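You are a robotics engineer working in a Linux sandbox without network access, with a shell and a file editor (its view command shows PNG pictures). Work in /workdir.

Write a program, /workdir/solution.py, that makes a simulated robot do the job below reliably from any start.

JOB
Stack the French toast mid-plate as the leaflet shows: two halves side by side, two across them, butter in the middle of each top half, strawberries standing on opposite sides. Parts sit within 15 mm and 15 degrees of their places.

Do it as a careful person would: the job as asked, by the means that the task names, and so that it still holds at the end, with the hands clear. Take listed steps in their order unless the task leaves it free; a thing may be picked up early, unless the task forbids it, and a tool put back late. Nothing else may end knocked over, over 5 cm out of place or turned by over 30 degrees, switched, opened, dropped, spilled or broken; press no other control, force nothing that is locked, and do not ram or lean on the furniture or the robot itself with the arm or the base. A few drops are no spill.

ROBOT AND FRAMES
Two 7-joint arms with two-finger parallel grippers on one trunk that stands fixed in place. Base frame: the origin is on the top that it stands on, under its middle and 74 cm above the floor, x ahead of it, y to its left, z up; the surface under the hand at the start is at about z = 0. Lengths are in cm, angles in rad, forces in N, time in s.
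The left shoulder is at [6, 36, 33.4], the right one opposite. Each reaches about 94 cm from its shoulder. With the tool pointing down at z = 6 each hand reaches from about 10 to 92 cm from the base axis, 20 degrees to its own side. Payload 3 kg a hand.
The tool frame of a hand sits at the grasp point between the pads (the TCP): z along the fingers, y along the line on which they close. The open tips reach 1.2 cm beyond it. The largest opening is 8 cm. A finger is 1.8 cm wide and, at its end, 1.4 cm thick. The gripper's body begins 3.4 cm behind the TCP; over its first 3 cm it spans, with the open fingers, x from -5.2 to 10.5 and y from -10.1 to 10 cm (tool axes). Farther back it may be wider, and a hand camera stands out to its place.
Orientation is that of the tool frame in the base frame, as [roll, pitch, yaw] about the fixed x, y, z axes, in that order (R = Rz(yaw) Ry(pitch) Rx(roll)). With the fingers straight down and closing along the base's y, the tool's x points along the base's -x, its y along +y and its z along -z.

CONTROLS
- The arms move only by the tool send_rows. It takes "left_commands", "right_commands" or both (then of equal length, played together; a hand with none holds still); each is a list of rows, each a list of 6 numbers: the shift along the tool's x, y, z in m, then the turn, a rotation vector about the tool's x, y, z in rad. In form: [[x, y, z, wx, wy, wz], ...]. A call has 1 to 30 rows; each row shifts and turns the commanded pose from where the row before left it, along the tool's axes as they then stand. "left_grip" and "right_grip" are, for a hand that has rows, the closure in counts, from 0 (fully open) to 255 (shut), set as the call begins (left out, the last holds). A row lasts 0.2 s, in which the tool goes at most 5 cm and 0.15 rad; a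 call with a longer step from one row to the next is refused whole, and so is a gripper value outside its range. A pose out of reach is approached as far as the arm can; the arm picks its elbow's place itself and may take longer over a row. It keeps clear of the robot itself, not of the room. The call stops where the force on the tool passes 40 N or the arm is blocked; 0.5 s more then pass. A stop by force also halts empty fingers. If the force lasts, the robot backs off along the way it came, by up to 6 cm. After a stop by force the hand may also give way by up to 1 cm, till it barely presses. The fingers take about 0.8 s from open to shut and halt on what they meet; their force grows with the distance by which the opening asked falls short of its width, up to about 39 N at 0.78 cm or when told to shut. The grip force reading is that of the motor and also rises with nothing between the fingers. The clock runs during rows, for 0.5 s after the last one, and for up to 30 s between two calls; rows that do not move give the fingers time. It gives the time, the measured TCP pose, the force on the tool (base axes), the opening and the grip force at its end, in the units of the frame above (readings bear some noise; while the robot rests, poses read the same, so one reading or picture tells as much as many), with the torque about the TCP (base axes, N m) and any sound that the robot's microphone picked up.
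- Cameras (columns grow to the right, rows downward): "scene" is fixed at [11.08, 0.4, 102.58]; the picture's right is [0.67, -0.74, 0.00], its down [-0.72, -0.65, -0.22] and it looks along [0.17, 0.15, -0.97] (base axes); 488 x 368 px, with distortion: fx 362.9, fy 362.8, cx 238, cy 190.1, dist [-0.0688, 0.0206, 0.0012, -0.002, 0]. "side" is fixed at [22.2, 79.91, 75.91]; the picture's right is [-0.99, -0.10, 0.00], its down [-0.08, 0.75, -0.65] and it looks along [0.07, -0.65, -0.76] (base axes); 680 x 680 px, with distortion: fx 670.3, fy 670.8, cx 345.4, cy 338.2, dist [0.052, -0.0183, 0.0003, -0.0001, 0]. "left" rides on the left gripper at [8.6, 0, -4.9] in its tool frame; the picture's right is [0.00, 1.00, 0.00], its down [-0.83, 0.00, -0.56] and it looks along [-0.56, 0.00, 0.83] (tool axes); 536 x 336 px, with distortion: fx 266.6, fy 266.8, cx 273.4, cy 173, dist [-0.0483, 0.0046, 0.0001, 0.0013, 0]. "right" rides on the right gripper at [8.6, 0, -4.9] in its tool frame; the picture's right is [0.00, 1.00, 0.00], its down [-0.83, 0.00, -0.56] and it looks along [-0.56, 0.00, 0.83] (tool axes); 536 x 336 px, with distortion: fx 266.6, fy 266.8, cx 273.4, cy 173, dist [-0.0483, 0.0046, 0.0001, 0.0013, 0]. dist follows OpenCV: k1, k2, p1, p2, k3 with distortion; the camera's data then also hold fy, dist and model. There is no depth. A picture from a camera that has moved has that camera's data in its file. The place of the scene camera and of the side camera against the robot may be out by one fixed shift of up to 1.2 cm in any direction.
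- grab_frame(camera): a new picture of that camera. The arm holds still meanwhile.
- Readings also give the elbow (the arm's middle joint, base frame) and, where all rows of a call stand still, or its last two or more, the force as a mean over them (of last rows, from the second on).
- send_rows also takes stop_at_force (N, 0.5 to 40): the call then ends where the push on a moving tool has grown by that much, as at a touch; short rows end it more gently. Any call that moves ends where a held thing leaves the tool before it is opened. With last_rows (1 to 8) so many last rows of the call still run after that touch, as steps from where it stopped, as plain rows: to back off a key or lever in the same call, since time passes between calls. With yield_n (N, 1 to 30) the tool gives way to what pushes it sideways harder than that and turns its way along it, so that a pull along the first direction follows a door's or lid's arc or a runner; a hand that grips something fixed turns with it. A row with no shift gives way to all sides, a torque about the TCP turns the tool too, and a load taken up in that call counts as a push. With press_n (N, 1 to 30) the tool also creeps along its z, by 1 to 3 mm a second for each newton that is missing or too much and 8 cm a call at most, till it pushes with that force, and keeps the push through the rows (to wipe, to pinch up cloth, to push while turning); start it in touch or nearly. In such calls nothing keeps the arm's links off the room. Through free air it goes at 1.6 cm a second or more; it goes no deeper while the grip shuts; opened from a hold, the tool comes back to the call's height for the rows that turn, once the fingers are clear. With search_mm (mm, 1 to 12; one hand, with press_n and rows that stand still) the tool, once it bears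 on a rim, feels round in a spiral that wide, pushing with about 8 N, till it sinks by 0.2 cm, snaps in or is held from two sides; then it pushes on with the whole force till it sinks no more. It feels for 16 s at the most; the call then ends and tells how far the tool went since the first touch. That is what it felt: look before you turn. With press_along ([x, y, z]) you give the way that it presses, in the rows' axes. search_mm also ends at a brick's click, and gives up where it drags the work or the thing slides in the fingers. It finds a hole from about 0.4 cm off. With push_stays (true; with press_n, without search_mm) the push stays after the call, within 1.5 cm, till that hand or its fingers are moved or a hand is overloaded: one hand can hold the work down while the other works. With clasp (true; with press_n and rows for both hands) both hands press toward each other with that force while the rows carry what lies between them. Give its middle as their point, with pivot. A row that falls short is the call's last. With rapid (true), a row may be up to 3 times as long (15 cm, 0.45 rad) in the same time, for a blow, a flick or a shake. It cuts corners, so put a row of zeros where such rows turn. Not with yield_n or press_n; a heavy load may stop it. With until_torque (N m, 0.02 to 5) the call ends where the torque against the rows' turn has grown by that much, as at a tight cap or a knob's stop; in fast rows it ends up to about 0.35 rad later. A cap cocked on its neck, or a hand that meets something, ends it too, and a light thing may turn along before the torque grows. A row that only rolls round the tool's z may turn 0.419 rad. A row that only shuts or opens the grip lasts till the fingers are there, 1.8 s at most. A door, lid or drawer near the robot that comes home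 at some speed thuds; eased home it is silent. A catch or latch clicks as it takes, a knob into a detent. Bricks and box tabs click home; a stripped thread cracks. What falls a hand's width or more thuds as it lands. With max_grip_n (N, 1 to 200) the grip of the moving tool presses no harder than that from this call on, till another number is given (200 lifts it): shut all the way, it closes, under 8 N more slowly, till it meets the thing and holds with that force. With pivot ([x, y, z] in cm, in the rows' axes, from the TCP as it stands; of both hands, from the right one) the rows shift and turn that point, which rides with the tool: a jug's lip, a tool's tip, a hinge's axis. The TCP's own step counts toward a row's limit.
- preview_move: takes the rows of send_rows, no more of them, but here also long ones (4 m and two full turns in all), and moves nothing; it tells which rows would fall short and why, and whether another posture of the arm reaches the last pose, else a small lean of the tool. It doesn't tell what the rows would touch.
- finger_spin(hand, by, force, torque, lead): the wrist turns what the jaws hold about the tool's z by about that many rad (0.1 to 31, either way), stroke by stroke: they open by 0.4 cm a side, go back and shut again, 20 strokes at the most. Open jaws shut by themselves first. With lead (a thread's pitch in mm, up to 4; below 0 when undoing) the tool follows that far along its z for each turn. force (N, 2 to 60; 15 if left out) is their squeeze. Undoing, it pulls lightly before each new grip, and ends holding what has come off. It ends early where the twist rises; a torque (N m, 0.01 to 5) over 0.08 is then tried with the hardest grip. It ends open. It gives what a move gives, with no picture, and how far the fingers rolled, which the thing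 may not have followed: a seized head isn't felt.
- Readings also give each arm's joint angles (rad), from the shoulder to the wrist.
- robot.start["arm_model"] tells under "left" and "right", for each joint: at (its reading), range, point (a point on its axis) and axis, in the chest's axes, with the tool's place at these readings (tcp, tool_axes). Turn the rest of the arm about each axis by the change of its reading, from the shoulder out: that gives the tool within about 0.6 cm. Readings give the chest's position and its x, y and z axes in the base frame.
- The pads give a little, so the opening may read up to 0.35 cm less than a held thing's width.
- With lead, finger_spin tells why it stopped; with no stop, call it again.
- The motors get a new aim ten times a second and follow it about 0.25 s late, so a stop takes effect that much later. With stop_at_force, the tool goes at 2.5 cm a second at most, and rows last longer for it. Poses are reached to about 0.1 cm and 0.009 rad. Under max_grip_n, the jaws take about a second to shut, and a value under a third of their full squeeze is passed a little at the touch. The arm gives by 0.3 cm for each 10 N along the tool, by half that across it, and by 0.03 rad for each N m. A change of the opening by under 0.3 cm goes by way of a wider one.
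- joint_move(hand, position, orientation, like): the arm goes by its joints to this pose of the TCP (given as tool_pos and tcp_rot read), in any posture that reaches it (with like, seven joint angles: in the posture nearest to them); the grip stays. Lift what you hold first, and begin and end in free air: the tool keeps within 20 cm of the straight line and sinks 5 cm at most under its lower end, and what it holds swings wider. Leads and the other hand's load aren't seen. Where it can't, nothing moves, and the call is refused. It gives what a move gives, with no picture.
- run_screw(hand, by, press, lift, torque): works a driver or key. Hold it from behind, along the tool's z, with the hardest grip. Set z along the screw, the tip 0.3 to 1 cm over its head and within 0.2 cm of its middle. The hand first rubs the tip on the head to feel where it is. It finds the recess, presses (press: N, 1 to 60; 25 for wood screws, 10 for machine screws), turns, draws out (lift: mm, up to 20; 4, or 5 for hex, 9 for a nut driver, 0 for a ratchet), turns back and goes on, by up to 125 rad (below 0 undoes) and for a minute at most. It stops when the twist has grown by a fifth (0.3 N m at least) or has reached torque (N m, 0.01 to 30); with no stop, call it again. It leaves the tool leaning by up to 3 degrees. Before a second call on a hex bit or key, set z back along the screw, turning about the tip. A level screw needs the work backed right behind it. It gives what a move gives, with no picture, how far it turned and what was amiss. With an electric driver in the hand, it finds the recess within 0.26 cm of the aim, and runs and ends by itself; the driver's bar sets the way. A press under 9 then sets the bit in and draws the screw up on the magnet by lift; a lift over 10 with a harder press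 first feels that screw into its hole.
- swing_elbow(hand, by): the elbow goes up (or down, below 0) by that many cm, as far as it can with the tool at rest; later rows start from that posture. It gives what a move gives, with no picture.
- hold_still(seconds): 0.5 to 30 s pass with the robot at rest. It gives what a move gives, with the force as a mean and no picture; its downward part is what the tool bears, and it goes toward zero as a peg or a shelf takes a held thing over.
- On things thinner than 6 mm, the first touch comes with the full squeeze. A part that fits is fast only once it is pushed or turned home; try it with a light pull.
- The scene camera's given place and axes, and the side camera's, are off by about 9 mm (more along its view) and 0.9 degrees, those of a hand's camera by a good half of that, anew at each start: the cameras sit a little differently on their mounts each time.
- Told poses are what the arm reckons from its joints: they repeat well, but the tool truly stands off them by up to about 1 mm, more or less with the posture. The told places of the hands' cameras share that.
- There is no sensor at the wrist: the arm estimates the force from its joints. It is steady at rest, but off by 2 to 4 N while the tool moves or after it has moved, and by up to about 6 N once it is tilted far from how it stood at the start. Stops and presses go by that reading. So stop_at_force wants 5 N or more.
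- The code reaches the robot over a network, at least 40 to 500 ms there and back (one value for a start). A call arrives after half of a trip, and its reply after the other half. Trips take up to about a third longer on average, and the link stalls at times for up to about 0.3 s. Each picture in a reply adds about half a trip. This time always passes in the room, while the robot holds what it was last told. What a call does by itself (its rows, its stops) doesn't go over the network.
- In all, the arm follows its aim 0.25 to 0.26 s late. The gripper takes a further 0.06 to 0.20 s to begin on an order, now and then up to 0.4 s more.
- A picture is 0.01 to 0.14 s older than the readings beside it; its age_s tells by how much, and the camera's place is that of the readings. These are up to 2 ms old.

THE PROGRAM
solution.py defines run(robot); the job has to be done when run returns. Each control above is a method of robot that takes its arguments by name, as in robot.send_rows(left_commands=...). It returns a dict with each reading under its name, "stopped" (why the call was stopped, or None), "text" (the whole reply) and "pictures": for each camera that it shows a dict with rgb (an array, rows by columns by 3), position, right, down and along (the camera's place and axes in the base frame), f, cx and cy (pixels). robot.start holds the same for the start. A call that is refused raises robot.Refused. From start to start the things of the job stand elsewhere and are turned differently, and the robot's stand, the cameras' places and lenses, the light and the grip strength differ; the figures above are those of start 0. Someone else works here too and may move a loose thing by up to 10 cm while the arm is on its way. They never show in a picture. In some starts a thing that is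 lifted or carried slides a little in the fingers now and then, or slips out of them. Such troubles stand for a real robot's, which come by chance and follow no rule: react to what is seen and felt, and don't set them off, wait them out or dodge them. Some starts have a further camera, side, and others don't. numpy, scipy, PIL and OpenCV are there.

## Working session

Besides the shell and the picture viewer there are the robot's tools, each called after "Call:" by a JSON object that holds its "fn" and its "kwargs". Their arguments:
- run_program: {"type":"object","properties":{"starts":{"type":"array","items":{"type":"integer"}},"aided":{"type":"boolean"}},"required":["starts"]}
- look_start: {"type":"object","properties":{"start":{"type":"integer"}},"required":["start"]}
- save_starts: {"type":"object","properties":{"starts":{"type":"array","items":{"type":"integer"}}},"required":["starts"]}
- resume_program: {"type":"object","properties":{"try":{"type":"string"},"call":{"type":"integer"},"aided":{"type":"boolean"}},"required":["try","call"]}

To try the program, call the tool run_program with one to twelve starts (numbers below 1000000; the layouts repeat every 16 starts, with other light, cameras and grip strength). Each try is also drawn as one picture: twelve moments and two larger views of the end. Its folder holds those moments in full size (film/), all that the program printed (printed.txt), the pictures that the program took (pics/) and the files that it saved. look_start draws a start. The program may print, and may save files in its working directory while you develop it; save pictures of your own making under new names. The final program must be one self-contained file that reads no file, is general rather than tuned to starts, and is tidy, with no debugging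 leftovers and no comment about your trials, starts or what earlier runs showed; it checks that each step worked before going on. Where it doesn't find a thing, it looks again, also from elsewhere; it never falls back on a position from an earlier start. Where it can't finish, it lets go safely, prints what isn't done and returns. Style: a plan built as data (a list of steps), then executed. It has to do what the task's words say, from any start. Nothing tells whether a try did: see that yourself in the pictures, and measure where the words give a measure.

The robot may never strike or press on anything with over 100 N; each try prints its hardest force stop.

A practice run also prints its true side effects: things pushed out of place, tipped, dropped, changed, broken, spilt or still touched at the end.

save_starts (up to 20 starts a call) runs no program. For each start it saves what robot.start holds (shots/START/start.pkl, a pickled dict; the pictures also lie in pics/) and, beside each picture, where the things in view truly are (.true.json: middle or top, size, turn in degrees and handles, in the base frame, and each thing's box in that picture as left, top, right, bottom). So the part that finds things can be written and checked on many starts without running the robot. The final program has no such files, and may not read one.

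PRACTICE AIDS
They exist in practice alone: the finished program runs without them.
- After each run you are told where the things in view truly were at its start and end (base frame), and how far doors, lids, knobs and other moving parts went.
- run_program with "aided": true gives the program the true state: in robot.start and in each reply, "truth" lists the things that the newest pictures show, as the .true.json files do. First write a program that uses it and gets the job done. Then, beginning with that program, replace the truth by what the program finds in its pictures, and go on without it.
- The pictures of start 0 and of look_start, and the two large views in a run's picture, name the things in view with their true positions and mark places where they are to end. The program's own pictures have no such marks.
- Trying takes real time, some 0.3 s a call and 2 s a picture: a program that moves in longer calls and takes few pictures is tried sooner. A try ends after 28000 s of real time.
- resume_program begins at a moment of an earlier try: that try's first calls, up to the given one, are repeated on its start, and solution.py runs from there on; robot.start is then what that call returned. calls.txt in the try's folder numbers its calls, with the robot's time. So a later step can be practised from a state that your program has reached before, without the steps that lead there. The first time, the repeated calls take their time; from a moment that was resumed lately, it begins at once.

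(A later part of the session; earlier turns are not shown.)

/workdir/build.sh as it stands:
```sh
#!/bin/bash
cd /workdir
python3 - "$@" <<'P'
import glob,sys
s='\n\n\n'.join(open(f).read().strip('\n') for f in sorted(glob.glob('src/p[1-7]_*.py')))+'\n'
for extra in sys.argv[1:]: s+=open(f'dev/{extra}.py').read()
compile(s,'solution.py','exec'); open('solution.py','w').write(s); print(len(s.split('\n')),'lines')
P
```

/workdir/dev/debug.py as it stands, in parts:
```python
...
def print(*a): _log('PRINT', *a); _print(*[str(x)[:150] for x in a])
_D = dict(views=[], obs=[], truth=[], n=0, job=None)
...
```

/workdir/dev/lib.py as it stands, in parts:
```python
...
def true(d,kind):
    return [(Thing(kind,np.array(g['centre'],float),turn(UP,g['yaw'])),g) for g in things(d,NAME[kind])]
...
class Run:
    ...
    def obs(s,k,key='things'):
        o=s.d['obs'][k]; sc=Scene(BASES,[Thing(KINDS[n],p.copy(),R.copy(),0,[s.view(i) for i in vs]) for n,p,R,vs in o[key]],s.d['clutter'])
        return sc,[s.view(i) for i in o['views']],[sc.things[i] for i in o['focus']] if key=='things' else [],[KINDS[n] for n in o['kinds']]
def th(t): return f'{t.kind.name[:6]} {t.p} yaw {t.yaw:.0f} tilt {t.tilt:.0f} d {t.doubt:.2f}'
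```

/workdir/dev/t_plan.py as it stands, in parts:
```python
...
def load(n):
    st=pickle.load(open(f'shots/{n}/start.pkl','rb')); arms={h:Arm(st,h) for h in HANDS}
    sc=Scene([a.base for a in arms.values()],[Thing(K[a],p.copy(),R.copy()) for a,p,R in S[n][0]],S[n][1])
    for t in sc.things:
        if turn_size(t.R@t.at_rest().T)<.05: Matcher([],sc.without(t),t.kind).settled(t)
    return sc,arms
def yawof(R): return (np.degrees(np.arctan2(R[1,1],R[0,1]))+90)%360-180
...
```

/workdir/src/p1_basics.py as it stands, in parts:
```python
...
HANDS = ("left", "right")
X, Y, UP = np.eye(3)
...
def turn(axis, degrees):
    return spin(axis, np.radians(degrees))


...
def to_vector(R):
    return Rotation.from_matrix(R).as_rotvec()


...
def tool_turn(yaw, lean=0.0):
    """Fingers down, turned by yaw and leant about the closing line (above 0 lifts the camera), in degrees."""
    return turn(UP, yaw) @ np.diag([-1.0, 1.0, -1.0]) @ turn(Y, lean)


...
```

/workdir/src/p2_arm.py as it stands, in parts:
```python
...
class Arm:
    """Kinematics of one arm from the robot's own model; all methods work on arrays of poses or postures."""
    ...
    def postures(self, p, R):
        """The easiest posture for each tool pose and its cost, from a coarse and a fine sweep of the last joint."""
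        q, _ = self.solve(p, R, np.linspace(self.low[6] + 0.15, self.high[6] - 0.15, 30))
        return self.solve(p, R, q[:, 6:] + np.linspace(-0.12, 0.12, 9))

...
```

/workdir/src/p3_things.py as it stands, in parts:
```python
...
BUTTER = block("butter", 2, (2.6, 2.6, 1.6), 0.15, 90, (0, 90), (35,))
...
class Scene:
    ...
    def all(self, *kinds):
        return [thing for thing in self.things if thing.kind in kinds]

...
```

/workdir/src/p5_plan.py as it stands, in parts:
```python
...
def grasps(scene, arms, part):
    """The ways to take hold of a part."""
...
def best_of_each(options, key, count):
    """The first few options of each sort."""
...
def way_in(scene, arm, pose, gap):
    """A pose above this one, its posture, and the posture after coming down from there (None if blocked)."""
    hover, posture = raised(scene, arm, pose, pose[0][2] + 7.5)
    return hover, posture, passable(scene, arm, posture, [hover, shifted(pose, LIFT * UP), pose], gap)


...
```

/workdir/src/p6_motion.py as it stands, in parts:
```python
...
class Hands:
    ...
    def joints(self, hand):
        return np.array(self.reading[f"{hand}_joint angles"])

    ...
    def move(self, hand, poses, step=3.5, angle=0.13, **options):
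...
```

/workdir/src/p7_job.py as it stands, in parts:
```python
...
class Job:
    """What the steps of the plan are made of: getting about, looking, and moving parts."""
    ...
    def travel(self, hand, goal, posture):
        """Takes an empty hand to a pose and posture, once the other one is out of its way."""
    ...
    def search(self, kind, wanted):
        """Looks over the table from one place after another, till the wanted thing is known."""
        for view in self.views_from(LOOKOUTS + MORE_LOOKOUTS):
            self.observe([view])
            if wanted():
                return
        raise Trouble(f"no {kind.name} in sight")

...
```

```bash
cd /workdir; grep -h "preview" runs/016_start12/log.txt | cut -c1-260 | head -30; ls runs/016_start9 runs/016_start9/film; python3 - <<'E'
import pickle,glob,json
for n in range(16):
    fs=glob.glob(f'shots/{n}/pics/*.true.json')+glob.glob(f'shots/{n}/*.true.json')
    seen={}
    for f in fs:
        d=json.load(open(f))
        for g in (d if isinstance(d,list) else d.get('things',[])):
            if 'butter' in g['name'] or 'straw' in g['name'] or 'board' in g['name']:
                seen[(g['name'],tuple(round(x) for x in g['centre']))]=g
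    print(n,[ (k[0][:5],[round(x,1) for x in g['centre']],round(g.get('yaw',0)),round(g.get('tilt',0))) for k,g in sorted(seen.items())])
E
```

```text
   # 303 preview right hand would fall short: row 3 (row 3: the arm would meet the robot's body; short by 2.4 cm and 0.0 rad; another posture of the arm reaches the last pose)
   # 309 preview left hand would fall short: row 1, 2, 3, 4, 5 (row 1: the arm would meet the robot's body; short by 1.6 cm and 0.0 rad; another posture of the arm reaches the last pose)
   # 315 preview right hand would fall short: row 3, 4, 5 (row 3: the arm would meet the robot's body; short by 2.5 cm and 0.0 rad; another posture of the arm reaches the last pose)
   # 324 preview left hand would fall short: row 2, 3, 4 (row 2: the arm would meet the robot's body; short by 3.4 cm and 0.0 rad; another posture of the arm reaches the last pose)
   # 328 preview left hand would fall short: row 2, 3, 4 (row 2: the arm would meet the robot's body; short by 2.8 cm and 0.0 rad; another posture of the arm reaches the last pose)
   # 333 preview left hand would fall short: row 2, 3, 4, 5 (row 2: the arm would meet the robot's body; short by 3.4 cm and 0.0 rad; another posture of the arm reaches the last pose)
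   # 339 preview right hand would fall short: row 3, 4, 5 (row 3: the arm would meet the robot's body; short by 2.2 cm and 0.0 rad; another posture of the arm reaches the last pose)
   # 345 preview left hand would fall short: row 2, 3, 4 (row 2: the arm would meet the robot's body; short by 2.8 cm and 0.0 rad; another posture of the arm reaches the last pose)
   # 354 preview left hand would fall short: row 2, 3, 4, 5 (row 2: the arm would meet the robot's body; short by 3.5 cm and 0.0 rad; another posture of the arm reaches the last pose)
   # 361 preview right hand would fall short: row 4 (row 4: the arm would meet the robot's body; short by 2.1 cm and 0.0 rad; another posture of the arm reaches the last pose)
   # 367 preview left hand would fall short: row 2 (row 2: the arm would meet the robot's body; short by 3.3 cm and 0.0 rad; another posture of the arm reaches the last pose)
   # 371 preview left hand would fall short: row 2, 3, 4 (row 2: the arm would meet the robot's body; short by 2.8 cm and 0.0 rad; another posture of the arm reaches the last pose)
   # 378 preview right hand would fall short: row 3, 4, 5 (row 3: the arm would meet the robot's body; short by 2.2 cm and 0.0 rad; another posture of the arm reaches the last pose)
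   # 384 preview left hand would fall short: row 1, 2, 3, 4 (row 1: the arm would meet the robot's body; short by 3.5 cm and 0.0 rad; another posture of the arm reaches the last pose)
   # 388 preview left hand would fall short: row 2, 3, 4, 5 (row 2: the arm would meet the other arm; short by 3.5 cm and 0.0 rad; another posture of the arm reaches the last pose)
   # 392 preview left hand would fall short: row 1, 2, 3, 4, 5, 6 (row 1: the arm would meet the robot's body; short by 3.0 cm and 0.0 rad; another posture of the arm reaches the last pose)
   # 398 preview right hand would fall short: row 4, 5, 6 (row 4: the arm would meet the robot's body; short by 2.1 cm and 0.0 rad; another posture of the arm reaches the last pose)
   # 401 preview left hand would fall short: row 19, 20 (row 19: the arm would meet the robot's body; short by 6.3 cm and 0.105 rad; no clear posture reaches the last pose from here)
   # 405 preview left hand would fall short: row 2, 3 (row 2: the arm would meet the robot's body; short by 3.2 cm and 0.0 rad; another posture of the arm reaches the last pose)
   # 412 preview right hand would fall short: row 4 (row 4: the arm would meet the robot's body; short by 2.1 cm and 0.0 rad; another posture of the arm reaches the last pose)
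   # 418 preview left hand would fall short: row 1, 2, 3, 4, 5, 6, 7, 8, 9, 10, 11, 12, 13, 14, 15, 16, 17, 18, 19, 20, 21, 22, 23, 24, 25, 26, 27, 28, 29, 30 (row 1: the arm would meet the robot's body; short by 2.2 
   # 422 preview left hand would fall short: row 1, 2, 3, 4, 5 (row 1: the arm would meet the other arm; short by 0.5 cm and 0.0 rad; another posture of the arm reaches the last pose)
   # 426 preview left hand would fall short: row 1, 2, 3, 4 (row 1: the arm would meet the robot's body; short by 3.5 cm and 0.0 rad; another posture of the arm reaches the last pose)
   # 433 preview right hand would fall short: row 3, 4, 5 (row 3: the arm would meet the robot's body; short by 2.2 cm and 0.0 rad; another posture of the arm reaches the last pose)
   # 439 preview left hand would fall short: row 1, 2, 3, 4, 5, 6 (row 1: the arm would meet the robot's body; short by 2.7 cm and 0.0 rad; another posture of the arm reaches the last pose)
   # 443 preview left hand would fall short: row 1, 2, 3, 4, 5 (row 1: the arm would meet the other arm; short by 1.1 cm and 0.0 rad; another posture of the arm reaches the last pose)
   # 447 preview left hand would fall short: row 2, 3 (row 2: the arm would meet the robot's body; short by 3.2 cm and 0.0 rad; another posture of the arm reaches the last pose)
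   # 454 preview right hand would fall short: row 2, 3, 4 (row 2: the arm would meet the robot's body; short by 2.3 cm and 0.0 rad; another posture of the arm reaches the last pose)
   # 460 preview left hand would fall short: row 1, 2 (row 1: the arm would meet the robot's body; short by 2.2 cm and 0.0 rad; another posture of the arm reaches the last pose)
   # 466 preview right hand would fall short: row 4, 5, 6 (row 4: the arm would meet the robot's body; short by 2.3 cm and 0.0 rad; another posture of the arm reaches the last pose)
runs/016_start9:
calls.txt
film
film.png
log.txt
pics
printed.txt
run.pkl
solution.py

runs/016_start9/film:
00_0s.png
01_32s.png
02_56s.png
03_100s.png
04_126s.png
05_158s.png
06_197s.png
07_252s.png
08_318s.png
09_446s.png
10_564s.png
11_699s.png
0 [('butte', [15.8, -9.4, 0.8], -14, 0), ('butte', [29.8, -25.3, 0.8], -111, 0), ('hulle', [19.6, -25.2, 1.3], 117, 108), ('hulle', [27.5, -7.9, 3.0], 53, 0)]
1 [('butte', [15.0, -21.4, 0.8], -160, 0), ('butte', [23.1, -13.0, 1.5], -176, 40), ('garni', [26.2, -23.0, 0.6], 0, 0), ('hulle', [32.3, -19.5, 3.0], 95, 0), ('hulle', [34.8, -29.6, 1.8], -118, 0)]
2 [('butte', [13.6, -9.0, 0.8], 129, 0), ('butte', [15.2, 9.8, 0.8], 113, 0), ('garni', [26.5, -15.8, 0.6], -16, 0), ('hulle', [18.9, -24.7, 1.8], 88, 0), ('hulle', [20.3, -17.4, 3.0], 176, 0)]
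3 [('butte', [13.1, -1.9, 0.8], -33, 0), ('butte', [18.5, -8.7, 1.7], -131, 33), ('garni', [26.2, -13.0, 0.6], 0, 0), ('hulle', [15.2, -15.2, 1.8], 122, 0), ('hulle', [24.1, -25.4, 1.3], -147, 108)]
4 [('butte', [29.5, -12.2, 0.8], -177, 0), ('butte', [35.1, -25.0, 0.8], -135, 0), ('garni', [26.2, -23.0, 0.6], 0, 0), ('hulle', [13.6, -21.7, 1.8], 14, 0), ('hulle', [16.1, -18.6, 1.3], 87, 108)]
5 [('butte', [13.4, 3.1, 0.8], -139, 0), ('butte', [26.6, -18.6, 2.0], 82, 0), ('hulle', [14.4, -17.9, 1.8], 131, 0), ('hulle', [35.1, -27.4, 1.8], 26, 0)]
6 [('butte', [27.7, -17.3, 0.8], -88, 0), ('butte', [32.2, -39.5, 1.3], -174, 90), ('garni', [26.2, -28.0, 0.6], 0, 0), ('hulle', [34.8, -31.2, 1.8], -106, 0), ('hulle', [35.8, -20.0, 1.8], 100, 0)]
7 [('butte', [24.4, -15.4, 2.0], -112, 0), ('butte', [35.1, -14.6, 0.8], -97, 0), ('garni', [23.4, -23.1, 0.6], -11, 0), ('hulle', [16.1, -12.1, 1.8], -142, 0), ('hulle', [23.0, -35.9, 1.3], -26, 108)]
8 [('butte', [15.6, -22.4, 0.8], 143, 0), ('butte', [32.9, -13.8, 2.0], 133, 0), ('hulle', [14.9, 10.5, 1.8], -77, 0), ('hulle', [17.4, 0.1, 1.3], 8, 108)]
9 [('butte', [16.6, -32.7, 1.3], -92, 90), ('butte', [32.5, -26.1, 2.0], 85, 0), ('hulle', [13.5, -7.1, 1.8], 53, 0), ('hulle', [21.9, -27.6, 3.0], 75, 0)]
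10 [('butte', [14.2, -14.8, 0.8], -15, 0), ('butte', [28.2, -5.9, 2.0], 102, 0), ('garni', [26.4, -12.9, 0.6], 0, 0), ('hulle', [13.9, -8.2, 1.8], -166, 0), ('hulle', [15.0, -20.9, 1.8], -117, 0)]
11 [('butte', [12.9, -13.6, 0.8], 35, 0), ('butte', [22.5, -23.9, 2.0], 62, 0), ('garni', [25.0, -24.6, 0.6], 7, 0), ('hulle', [12.8, -21.1, 1.8], 13, 0), ('hulle', [31.1, -20.3, 3.0], -46, 0)]
12 [('butte', [14.8, -26.8, 0.8], 2, 0), ('butte', [17.4, -50.9, 0.8], -134, 0), ('garni', [26.2, -43.0, 0.6], 0, 0), ('hulle', [24.4, -30.8, 1.3], 180, 108), ('hulle', [32.1, -40.3, 3.0], 176, 0)]
13 [('butte', [15.6, -53.8, 0.8], 89, 0), ('butte', [17.6, -49.3, 1.3], 98, 28), ('hulle', [22.7, -55.6, 1.3], 42, 108), ('hulle', [32.3, -34.8, 3.0], -49, 0)]
14 [('butte', [23.3, -22.0, 2.0], -53, 0), ('butte', [35.5, -8.4, 0.8], 174, 0), ('garni', [25.2, -13.8, 0.6], 0, 0), ('hulle', [13.9, -16.9, 1.8], 125, 0), ('hulle', [27.7, -14.0, 3.0], 98, 0)]
15 [('butte', [22.3, -22.8, 1.4], 99, 37), ('butte', [32.9, -16.2, 2.0], 171, 0), ('hulle', [14.4, -23.1, 1.8], 94, 0), ('hulle', [20.3, -4.8, 3.0], 168, 0)]
```

View /workdir/runs/016_start9/film.png

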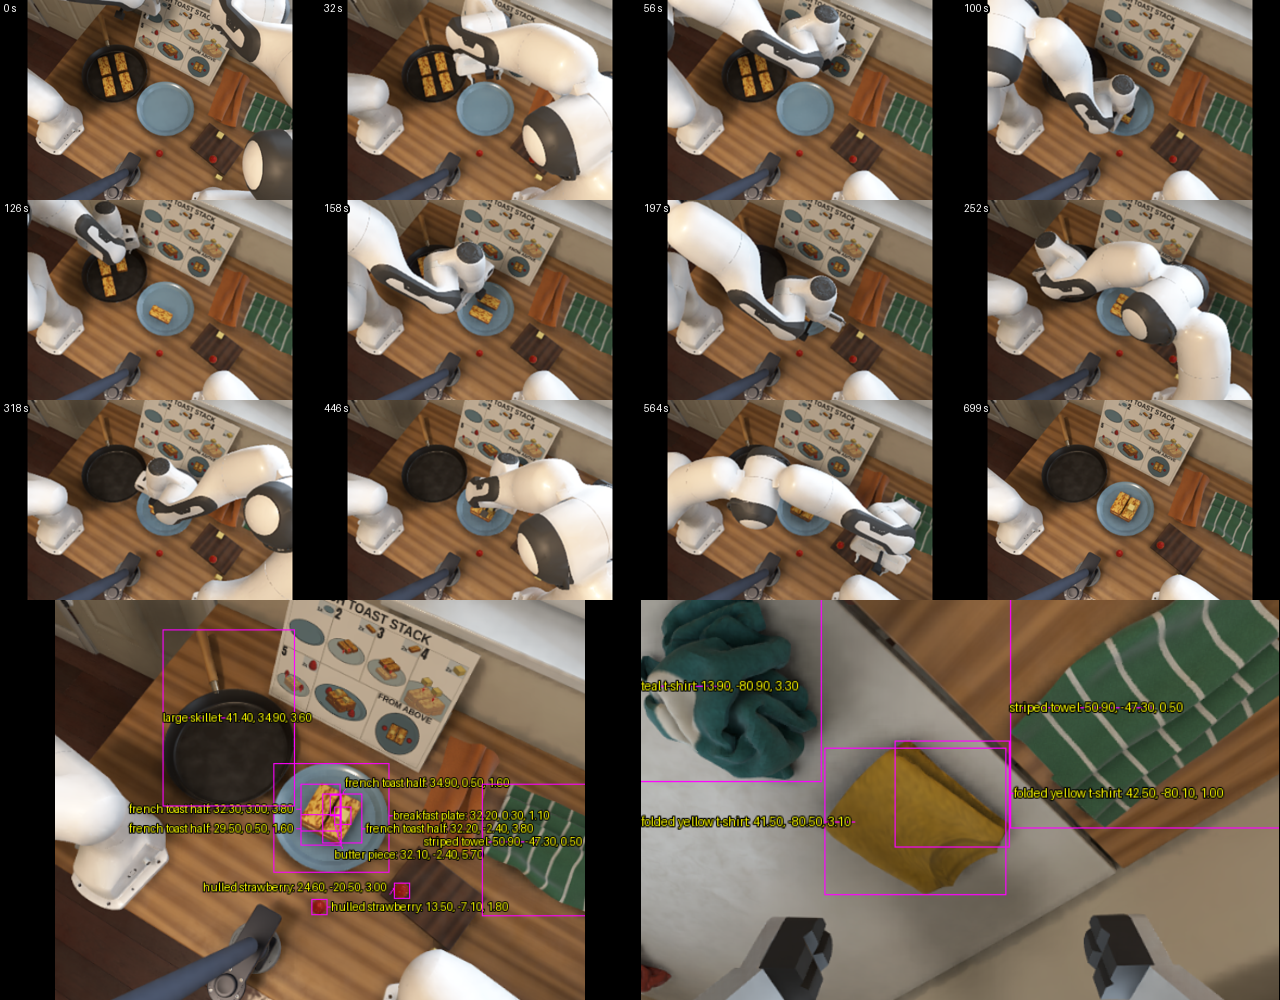

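```bash
cd /workdir; ls shots/9/pics shots/12/pics; python3 - <<'E'
import pickle,numpy as np
np.set_printoptions(precision=2,suppress=True,linewidth=200)
st=pickle.load(open('shots/9/start.pkl','rb'))
m=st['arm_model']['right']
for k,v in m.items(): print(k,np.array(v))
print(st['chest position'])
E
```

```text
shots/12/pics:
000_left.json
000_left.png
000_left.true.json
000_right.json
000_right.png
000_right.true.json
000_scene.json
000_scene.png
000_scene.true.json
000_side.json
000_side.png
000_side.true.json

shots/9/pics:
000_left.json
000_left.png
000_left.true.json
000_right.json
000_right.png
000_right.true.json
000_scene.json
000_scene.png
000_scene.true.json
000_side.json
000_side.png
000_side.true.json
at [ 0.36  0.03  0.08  2.03 -0.    1.08  0.44]
range [[-2.86  2.86]
 [-1.73  1.73]
 [-2.86  2.86]
 [ 0.1   3.04]
 [-2.86  2.86]
 [-0.58  3.12]
 [-3.65  2.08]]
point [[  6.   -36.     0.  ]
 [  6.   -36.     0.  ]
 [  6.93 -35.65  31.59]
 [ 14.4  -32.18  31.33]
 [ 48.6  -16.28  20.35]
 [ 48.6  -16.28  20.35]
 [ 56.57 -12.57   9.64]]
axis [[ 0.    0.    1.  ]
 [-0.35  0.94  0.  ]
 [ 0.03  0.01  1.  ]
 [-0.42  0.91  0.  ]
 [ 0.8   0.37 -0.47]
 [-0.42  0.91  0.  ]
 [-0.    0.   -1.  ]]
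slides [False False False False False False False]
tcp [ 56.56 -12.57  -0.36]
tool_axes [[-1.  0.  0.]
 [ 0.  1.  0.]
 [-0.  0. -1.]]
[0.0, -0.01, 33.39]
```

```bash
cd /workdir; cat > dev/t_near.py <<'E'
import sys; sys.argv=sys.argv[:1]+sys.argv[1:]
src=open('dev/t_plan.py').read().split("if __name__")[0]; exec(src)
for run,n in (('016_start9',9),('016_start12',12)):
    r=Run(run); sc=r.obs(len(r.d['obs'])-1,'after')[0]
    st=pickle.load(open(f'shots/{n}/start.pkl','rb')); arms={h:Arm(st,h) for h in HANDS}
    part=min(sc.all(BUTTER),key=lambda t:t.p[0]); print(th(part))
    G=grasps(sc,arms,part); print(len(G))
    for g in best_of_each(G,lambda g:(g.hand,round(yawof(g.R)),g.lean),1)[:25]:
        arm=arms[g.hand]; q,c=arm.postures(g.p[None],g.R[None]); hv,po,qq=way_in(sc,arm,g.pose,g.gap)
        print(g.hand,f'{yawof(g.R):.0f}',g.lean,g.p,f'{g.cost:.2f}',q[0],c,'way_in',qq is not None,hv[0])
E
python3 dev/t_near.py
```

```text
butter [ 16.49 -32.72   1.3 ] yaw -91 tilt 90 d 0.00
8
right -1 45.0 [ 16.91 -32.73   2.13] 3.15 [ 0.56  0.26 -0.3   3.    0.4   0.71 -0.16] [0.61] way_in False [ 23.61 -30.72   9.63]
left -1 45.0 [ 16.91 -32.73   2.13] 3.40 [1.21 1.1  0.04 1.2  0.73 1.26 0.83] [0.04] way_in True [ 20.91 -32.73   9.63]
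butter [ 14.8  -26.86   0.8 ] yaw 2 tilt 0 d 0.00
35
left -88 -24.0 [ 14.79 -26.61   1.71] 2.43 [ 1.34  0.74  0.08  2.1  -0.04 -0.11 -0.1 ] [0.] way_in True [ 18.79 -26.61   9.21]
left -88 -16.0 [ 14.79 -26.69   1.65] 2.71 [ 1.4   0.72  0.03  2.03  0.06  0.11 -0.16] [0.] way_in True [ 18.79 -26.69   9.15]
left 92 24.0 [ 14.79 -26.61   1.71] 2.72 [ 1.33  0.74  0.07  2.09 -0.14 -0.11 -3.15] [0.] way_in True [ 18.79 -26.61   9.21]
left 92 32.0 [ 14.78 -26.54   1.74] 2.74 [ 1.34  0.78  0.06  2.13 -0.14 -0.33 -3.15] [0.14] way_in True [ 18.78 -26.54   9.24]
left -88 -30.0 [ 14.78 -26.56   1.74] 2.78 [ 1.33  0.77  0.07  2.13 -0.12 -0.27 -0.03] [0.06] way_in True [ 18.78 -26.56   9.24]
right 92 45.0 [ 14.78 -26.43   1.73] 2.85 [ 0.76  0.29  0.27  2.97 -0.72  0.75  0.18] [0.39] way_in False [ 22.2  -18.32   9.23]
right 92 50.0 [ 14.78 -26.4    2.11] 2.88 [ 0.97  0.31  0.15  2.93 -0.58  0.82  0.12] [0.13] way_in True [ 19.49 -21.22   9.61]
left 92 16.0 [ 14.79 -26.69   1.65] 2.91 [ 1.33  0.73  0.08  2.03 -0.14  0.11 -3.15] [0.01] way_in True [ 18.79 -26.69   9.15]
left 2 32.0 [ 15.11 -26.84   2.14] 3.14 [1.23 0.82 0.09 1.7  0.64 0.87 0.86] [0.04] way_in True [ 19.11 -26.84   9.64]
right 92 54.0 [ 14.77 -26.37   2.08] 3.42 [ 1.17  0.34  0.01  2.89 -0.47  0.86  0.06] [0.02] way_in True [ 17.46 -23.41   9.58]
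left -88 -34.0 [ 14.78 -26.52   2.15] 3.46 [ 1.32  0.78  0.08  2.15 -0.09 -0.37 -0.07] [0.25] way_in True [ 18.78 -26.52   9.65]
left -133 -16.0 [ 14.91 -26.74   2.05] 3.58 [ 1.33  0.72  0.1   1.95  0.47  0.34 -1.35] [0.02] way_in True [ 18.91 -26.74   9.55]
right 92 39.0 [ 14.78 -26.48   1.75] 53.54 [ 0.15  0.33  0.72  3.   -1.01  0.78  0.34] [0.98] way_in False [ 19.52 -21.33   9.25]
```

```bash
cd /workdir; cat > dev/x_stand.py <<'E'

def _run(robot):
    import os, re
    job = _D['job'] = Job(robot); H = job.hands; r = robot.r; st = int(os.getcwd().split('start')[-1]); out = []
    for hand in HANDS:
        p, R = H.aim[hand]; H.move(hand, [(np.array([min(p[0], 40), p[1], max(p[2], 34)]), R)])
    base = np.array([6, -36., 0])
    def pv(h, rows):
        try: return r.preview_move(**{h + '_commands': rows})['text']
        except r.Refused as e: return 'REFUSED ' + str(e)
    def rel(a, b): return [*(a[1].T @ (b[0] - a[0]) / 100), *to_vector(a[1].T @ b[1])]
    h = 'left' if st == 9 else 'right'
    for phi in (17, 46):
        d = turn(UP, phi) @ X
        for yaw in (0, 45, 90, 135, 180, 225, 270, 315):
            p, R = base + 30 * d + 24 * UP, tool_turn(yaw); q, c = job.arms[h].postures(p[None], R[None])
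            try: job.travel(h, (p, R), q[0])
            except Trouble: continue
            for lean in (-42, -24, 0, 24, 45, 58):
                for z in (2, 8):
                    poses = [H.aim[h]] + [(base + rr * d + z * UP, tool_turn(yaw, lean)) for rr in np.linspace(30, 9, 29)]
                    t = pv(h, [rel(a, b) for a, b in zip(poses, poses[1:])])
                    out.append(dict(hand=h, phi=phi, yaw=yaw, lean=lean, z=z, q=H.joints(h), text=t, poses=poses, other=H.joints('right' if h == 'left' else 'left')))
    _pk.dump(out, open('stand.pkl', 'wb'))
E
./build.sh debug x_stand
```

```text
1757 lines
```

Call:
{"fn": "run_program", "kwargs": {"starts": [9,12], "aided": true}}

```text
start 9: the program ran to its end; ended at 120 s after 229 calls; force stops 0; side effects: none; picture: runs/017_start9/film.png
truly, at the start (base frame, cm): breakfast plate middle [32.2, 0.3, 1.1], turned -87.0 degrees; french toast half middle [36.5, 35.7, 1.6], turned -134.0 degrees; french toast half middle [34.3, 22.1, 1.6], turned -134.0 degrees; butter piece middle [16.6, -32.7, 1.3], turned -92.0 degrees; hulled strawberry middle [21.9, -27.6, 3.0], turned 75.0 degrees; french toast half middle [28.6, 27.8, 1.6], turned -136.0 degrees; french toast half middle [42.2, 30.0, 1.6], turned -137.0 degrees; butter piece middle [32.5, -26.1, 2.0], turned 85.0 degrees; hulled strawberry middle [13.5, -7.1, 1.8], turned 53.0 degrees; serving leaflet middle [62.3, 8.2, 13.3], turned -92.0 degrees; large skillet middle [41.4, 34.9, 3.6], turned -135.0 degrees; orange napkin middle [52.0, -23.6, 0.7], its own corners [[38.8, -27.6, 0.1], [64.5, -28.5, 0.1], [65.1, -15.2, 0.1], [38.9, -17.8, 0.1]], 46% lying open
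truly, at the end (base frame, cm): breakfast plate middle [32.2, 0.3, 1.1], turned -87.0 degrees; french toast half middle [36.5, 35.7, 1.6], turned -134.0 degrees; french toast half middle [34.3, 22.1, 1.6], turned -134.0 degrees; butter piece middle [16.6, -32.7, 1.3], turned -92.0 degrees; hulled strawberry middle [21.9, -27.6, 3.0], turned 75.0 degrees; french toast half middle [28.6, 27.8, 1.6], turned -136.0 degrees; french toast half middle [42.2, 30.0, 1.6], turned -137.0 degrees; butter piece middle [32.5, -26.1, 2.0], turned 85.0 degrees; hulled strawberry middle [13.5, -7.1, 1.8], turned 53.0 degrees; garnish board middle [27.1, -27.3, 0.6], turned -11.0 degrees; orange napkin middle [52.0, -23.6, 0.7], its own corners [[38.8, -27.6, 0.1], [64.5, -28.5, 0.1], [65.1, -15.2, 0.1], [38.9, -17.8, 0.1]], 46% lying open; folded yellow t-shirt middle [41.5, -80.5, 3.1], turned -89.0 degrees; folded yellow t-shirt middle [42.5, -80.1, 1.0], turned -91.0 degrees; teal t-shirt middle [13.9, -80.9, 3.3], its own corners (two of the hem, then the upper outer ends) [[18.4, -80.3, 0.3], [14.3, -79.7, 0.1], [9.2, -73.7, 0.1], [15.8, -91.1, 0.1]], the middle of its top edge [8.5, -82.3, 0.7], 21% lying open; striped towel middle [50.9, -47.3, 0.5], its own corners [[43.3, -33.0, 0.1], [42.4, -61.3, 0.1], [62.6, -61.4, 0.1], [60.4, -32.9, 0.1]], 48% lying open; serving leaflet middle [62.3, 8.2, 13.3], turned -92.0 degrees

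start 12: the program ran to its end; ended at 99 s after 233 calls; force stops 0; side effects: none; picture: runs/017_start12/film.png
truly, at the start (base frame, cm): breakfast plate middle [31.8, -16.4, 1.1], turned -90.0 degrees; french toast half middle [36.5, 20.7, 1.6], turned -133.0 degrees; french toast half middle [34.3, 7.1, 1.6], turned -134.0 degrees; butter piece middle [17.4, -50.9, 0.8], turned -134.0 degrees; hulled strawberry middle [24.4, -30.8, 1.3], turned 180.0 degrees; french toast half middle [28.6, 12.8, 1.6], turned -136.0 degrees; french toast half middle [42.2, 15.0, 1.6], turned -137.0 degrees; butter piece middle [14.8, -26.8, 0.8], turned 2.0 degrees; hulled strawberry middle [32.1, -40.3, 3.0], turned 176.0 degrees; serving leaflet middle [62.0, -6.4, 13.3], turned -92.0 degrees; orange napkin middle [52.0, -38.6, 0.7], its own corners [[38.8, -42.5, 0.1], [64.5, -43.5, 0.1], [65.1, -30.2, 0.1], [38.9, -32.7, 0.1]], 46% lying open; striped towel middle [51.0, -62.3, 0.5], its own corners [[43.3, -48.0, 0.1], [42.4, -76.3, 0.1], [62.6, -76.4, 0.1], [60.4, -47.9, 0.1]], 48% lying open; large skillet middle [41.4, 19.9, 3.6], turned -135.0 degrees; garnish board middle [26.2, -43.0, 0.6], turned 0.0 degrees
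truly, at the end (base frame, cm): breakfast plate middle [31.8, -16.4, 1.1], turned -90.0 degrees; french toast half middle [36.5, 20.7, 1.6], turned -133.0 degrees; french toast half middle [34.3, 7.1, 1.6], turned -134.0 degrees; butter piece middle [17.4, -50.9, 0.8], turned -134.0 degrees; hulled strawberry middle [24.4, -30.8, 1.3], turned 180.0 degrees; french toast half middle [28.6, 12.8, 1.6], turned -136.0 degrees; french toast half middle [42.2, 15.0, 1.6], turned -137.0 degrees; butter piece middle [14.8, -26.8, 0.8], turned 2.0 degrees; hulled strawberry middle [32.1, -40.3, 3.0], turned 176.0 degrees; garnish board middle [26.2, -43.0, 0.6], turned 0.0 degrees; serving leaflet middle [62.0, -6.4, 13.3], turned -92.0 degrees; large skillet middle [41.4, 19.9, 3.6], turned -135.0 degrees; orange napkin middle [52.0, -38.6, 0.7], its own corners [[38.8, -42.5, 0.1], [64.5, -43.5, 0.1], [65.1, -30.2, 0.1], [38.9, -32.7, 0.1]], 46% lying open
```

```bash
cd /workdir; cat > dev/t_st2.py <<'E'
import pickle,re,sys
for n in (9,12):
    D=pickle.load(open(f'runs/017_start{n}/stand.pkl','rb')); T={}
    for d in D:
        m=re.search(r'\(row (\d+): ([^;]*);',d['text']); 
        if m: k=int(m[1]); r=30-(k-1)*.75; why=m[2]; s=f"{r:5.1f}{'B' if 'body' in why else 'A' if 'other arm' in why else 'S' if 'itself' in why else 'R'}"
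        else: s='  ok  '
        T.setdefault((d['hand'],d['phi'],d['yaw']),[]).append(s)
    print(' '*16,' '.join(f'{l:3d}/{z:<2d}' for l in (-42,-24,0,24,45,58) for z in (2,8)))
    for k,v in T.items(): print(f'{k[0]:5s} {k[1]:3d} {k[2]:4d}  ',' '.join(v))
    print({re.search(r'\(row \d+: ([^;]*);',d['text'])[1] for d in D if 'fall short' in d['text']})
print(D[5]['text'])
E
python3 dev/t_st2.py
```

```text
                 -42/2  -42/8  -24/2  -24/8    0/2    0/8   24/2   24/8   45/2   45/8   58/2   58/8 
left   17    0    26.2B  24.8A  22.5B  22.5A  20.2B  20.2B  17.2B  13.5A  13.5B  12.0B  30.0R  12.0B
left   17   45    30.0A  30.0A  27.0B  28.5A  18.8B  21.0A  15.8A  12.8A  12.8B  12.8B  11.2B  12.8B
left   17   90    30.0R  30.0R  20.2B  20.2B  19.5B  19.5A  18.8B  18.8B  17.2B  18.0B  17.2B  17.2B
left   17  135    30.0R  30.0R  16.5B  16.5B  18.8B  19.5A  21.0B  21.0B  21.8B  21.8B  21.8B  21.8B
left   17  180    10.5B  11.2B  12.8B  14.2A  15.0A  15.8B  19.5B  22.5A  27.0B  25.5A  30.0B  27.8B
left   17  225    11.2B  12.8B  12.8B  13.5B  15.0A  15.0B  19.5B  22.5A  30.0B  25.5A  30.0B  30.0A
left   17  270    18.0B  18.0A  18.8B  18.8B  19.5B  20.2B  21.8A  21.0B  30.0R  30.0R  30.0R  30.0R
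left   17  315    22.5B  21.8B  21.0B  20.2B  18.8A  18.8B  16.5A  16.5B  30.0R  30.0R  30.0R  30.0R
left   46    0    30.0B  22.5B  20.2B  23.2A  16.5B  16.5B  15.0A  14.2B  12.8B  14.2B  12.8B  14.2B
left   46   45    30.0B  30.0A  22.5B  25.5A  21.0B  21.0B  17.2B  13.5A  13.5B  10.5A  11.2B  10.5B
left   46   90    23.2B  23.2A  21.0B  20.2B  17.2B  16.5B  15.0B  14.2B  12.8B  14.2B  20.2R  14.2B
left   46  135    19.5B  19.5B  19.5B  19.5A  19.5B  19.5B  19.5B  19.5B  19.5B  19.5B  19.5B  19.5B
left   46  180    13.5B  14.2B  14.2B  14.2B  17.2B  16.5B  21.8B  23.2A  23.2B  23.2B  24.0B  24.0B
left   46  225    10.5B  12.0A  12.8B  14.2A  15.0B  15.8A  20.2B  25.5A  28.5B  30.0A  30.0A  30.0A
left   46  270    12.8B  14.2B  13.5B  14.2B  15.8B  15.8A  19.5A  19.5A  23.2A  24.8A  24.8A  24.8A
left   46  315    19.5B  19.5B  19.5B  19.5B  20.2B  20.2B  19.5B  20.2A  19.5B  19.5B  19.5B  19.5B
{"the arm would meet the robot's body", 'the arm would meet the other arm', 'the arm is stretched', 'joint 2, 5 at its end (1 is at the shoulder)'}
                 -42/2  -42/8  -24/2  -24/8    0/2    0/8   24/2   24/8   45/2   45/8   58/2   58/8 
right  17    0    30.0R  30.0R  21.8B  26.2B  20.2B  24.0R  17.2B  16.5R  13.5B  12.0R  10.5B  11.2B
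right  17   45    30.0R  30.0R  20.2B  22.5B  18.8B  24.8R  17.2B  16.5R  13.5B  12.8R  11.2B  12.8B
right  17   90    21.0B  24.0R  21.0B  25.5R  20.2R  24.8R  18.8B  21.0R  17.2B  18.0B  17.2B  17.2B
right  17  135    15.0B  15.0B  16.5R  19.5R  18.8B  24.0R  21.0B  26.2B  22.5B  24.8R  22.5B  22.5R
right  17  180    10.5B  11.2R  15.8R  17.2R  15.0B  25.5R  30.0R  30.0R  30.0B  30.0B  30.0R  30.0B
right  17  225    11.2R  13.5R  17.2B  19.5B  23.2B  27.8B  30.0B  30.0B  30.0B  30.0B  30.0B  30.0B
right  17  270    18.0B  18.0B  18.8B  20.2R  20.2R  24.0R  20.2B  24.8R  20.2B  23.2R  20.2B  20.2B
right  17  315    24.0B  24.8R  20.2B  25.5R  18.8B  24.0R  17.2R  19.5R  15.0B  15.8R  14.2B  15.0B
right  46    0    23.2B  30.0R  21.0B  23.2B  17.2B  24.8R  15.0R  18.0R  12.8B  14.2B  12.8B  14.2B
right  46   45    30.0R  30.0R  22.5B  30.0R  21.0B  24.8R  18.0B  15.8R  12.8B  10.5B  10.5B  10.5B
right  46   90    22.5R  30.0R  19.5B  24.8R  15.8B  24.8R  15.0R  18.0R  12.8B  14.2R  12.8B  14.2B
right  46  135    19.5B  19.5R  20.2B  23.2R  20.2B  24.8R  19.5B  22.5R  19.5B  19.5B  19.5B  19.5B
right  46  180    12.8B  15.0R  15.0R  18.0R  18.0R  24.0R  20.2B  23.2B  24.0B  30.0R  30.0R  30.0R
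right  46  225    10.5B  11.2R  16.5R  18.8R  15.0B  27.8B  30.0B  30.0B  30.0B  30.0B  30.0B  30.0B
right  46  270    12.8B  14.2B  17.2B  20.2B  30.0R  28.5B  30.0B  30.0B  30.0B  30.0B  30.0B  30.0B
right  46  315    19.5B  19.5B  19.5B  22.5R  19.5B  24.8R  19.5B  23.2R  19.5B  20.2R  19.5B  19.5B
{'joint 4, 7 at its end (1 is at the shoulder)', 'joint 4, 6 at its end (1 is at the shoulder)', 'joint 2, 4 at its end (1 is at the shoulder)', 'joint 4 at its end (1 is at the shoulder)', "the arm would meet the robot's body"}
right hand would fall short: row 9, 10, 11, 12, 13, 14, 15, 16, 17, 18, 19, 20, 21, 22, 23, 24, 25, 26, 27, 28, 29 (row 9: joint 4 at its end (1 is at the shoulder); short by 1.0 cm and 0.0 rad; no clear posture reaches the last pose from here)
```

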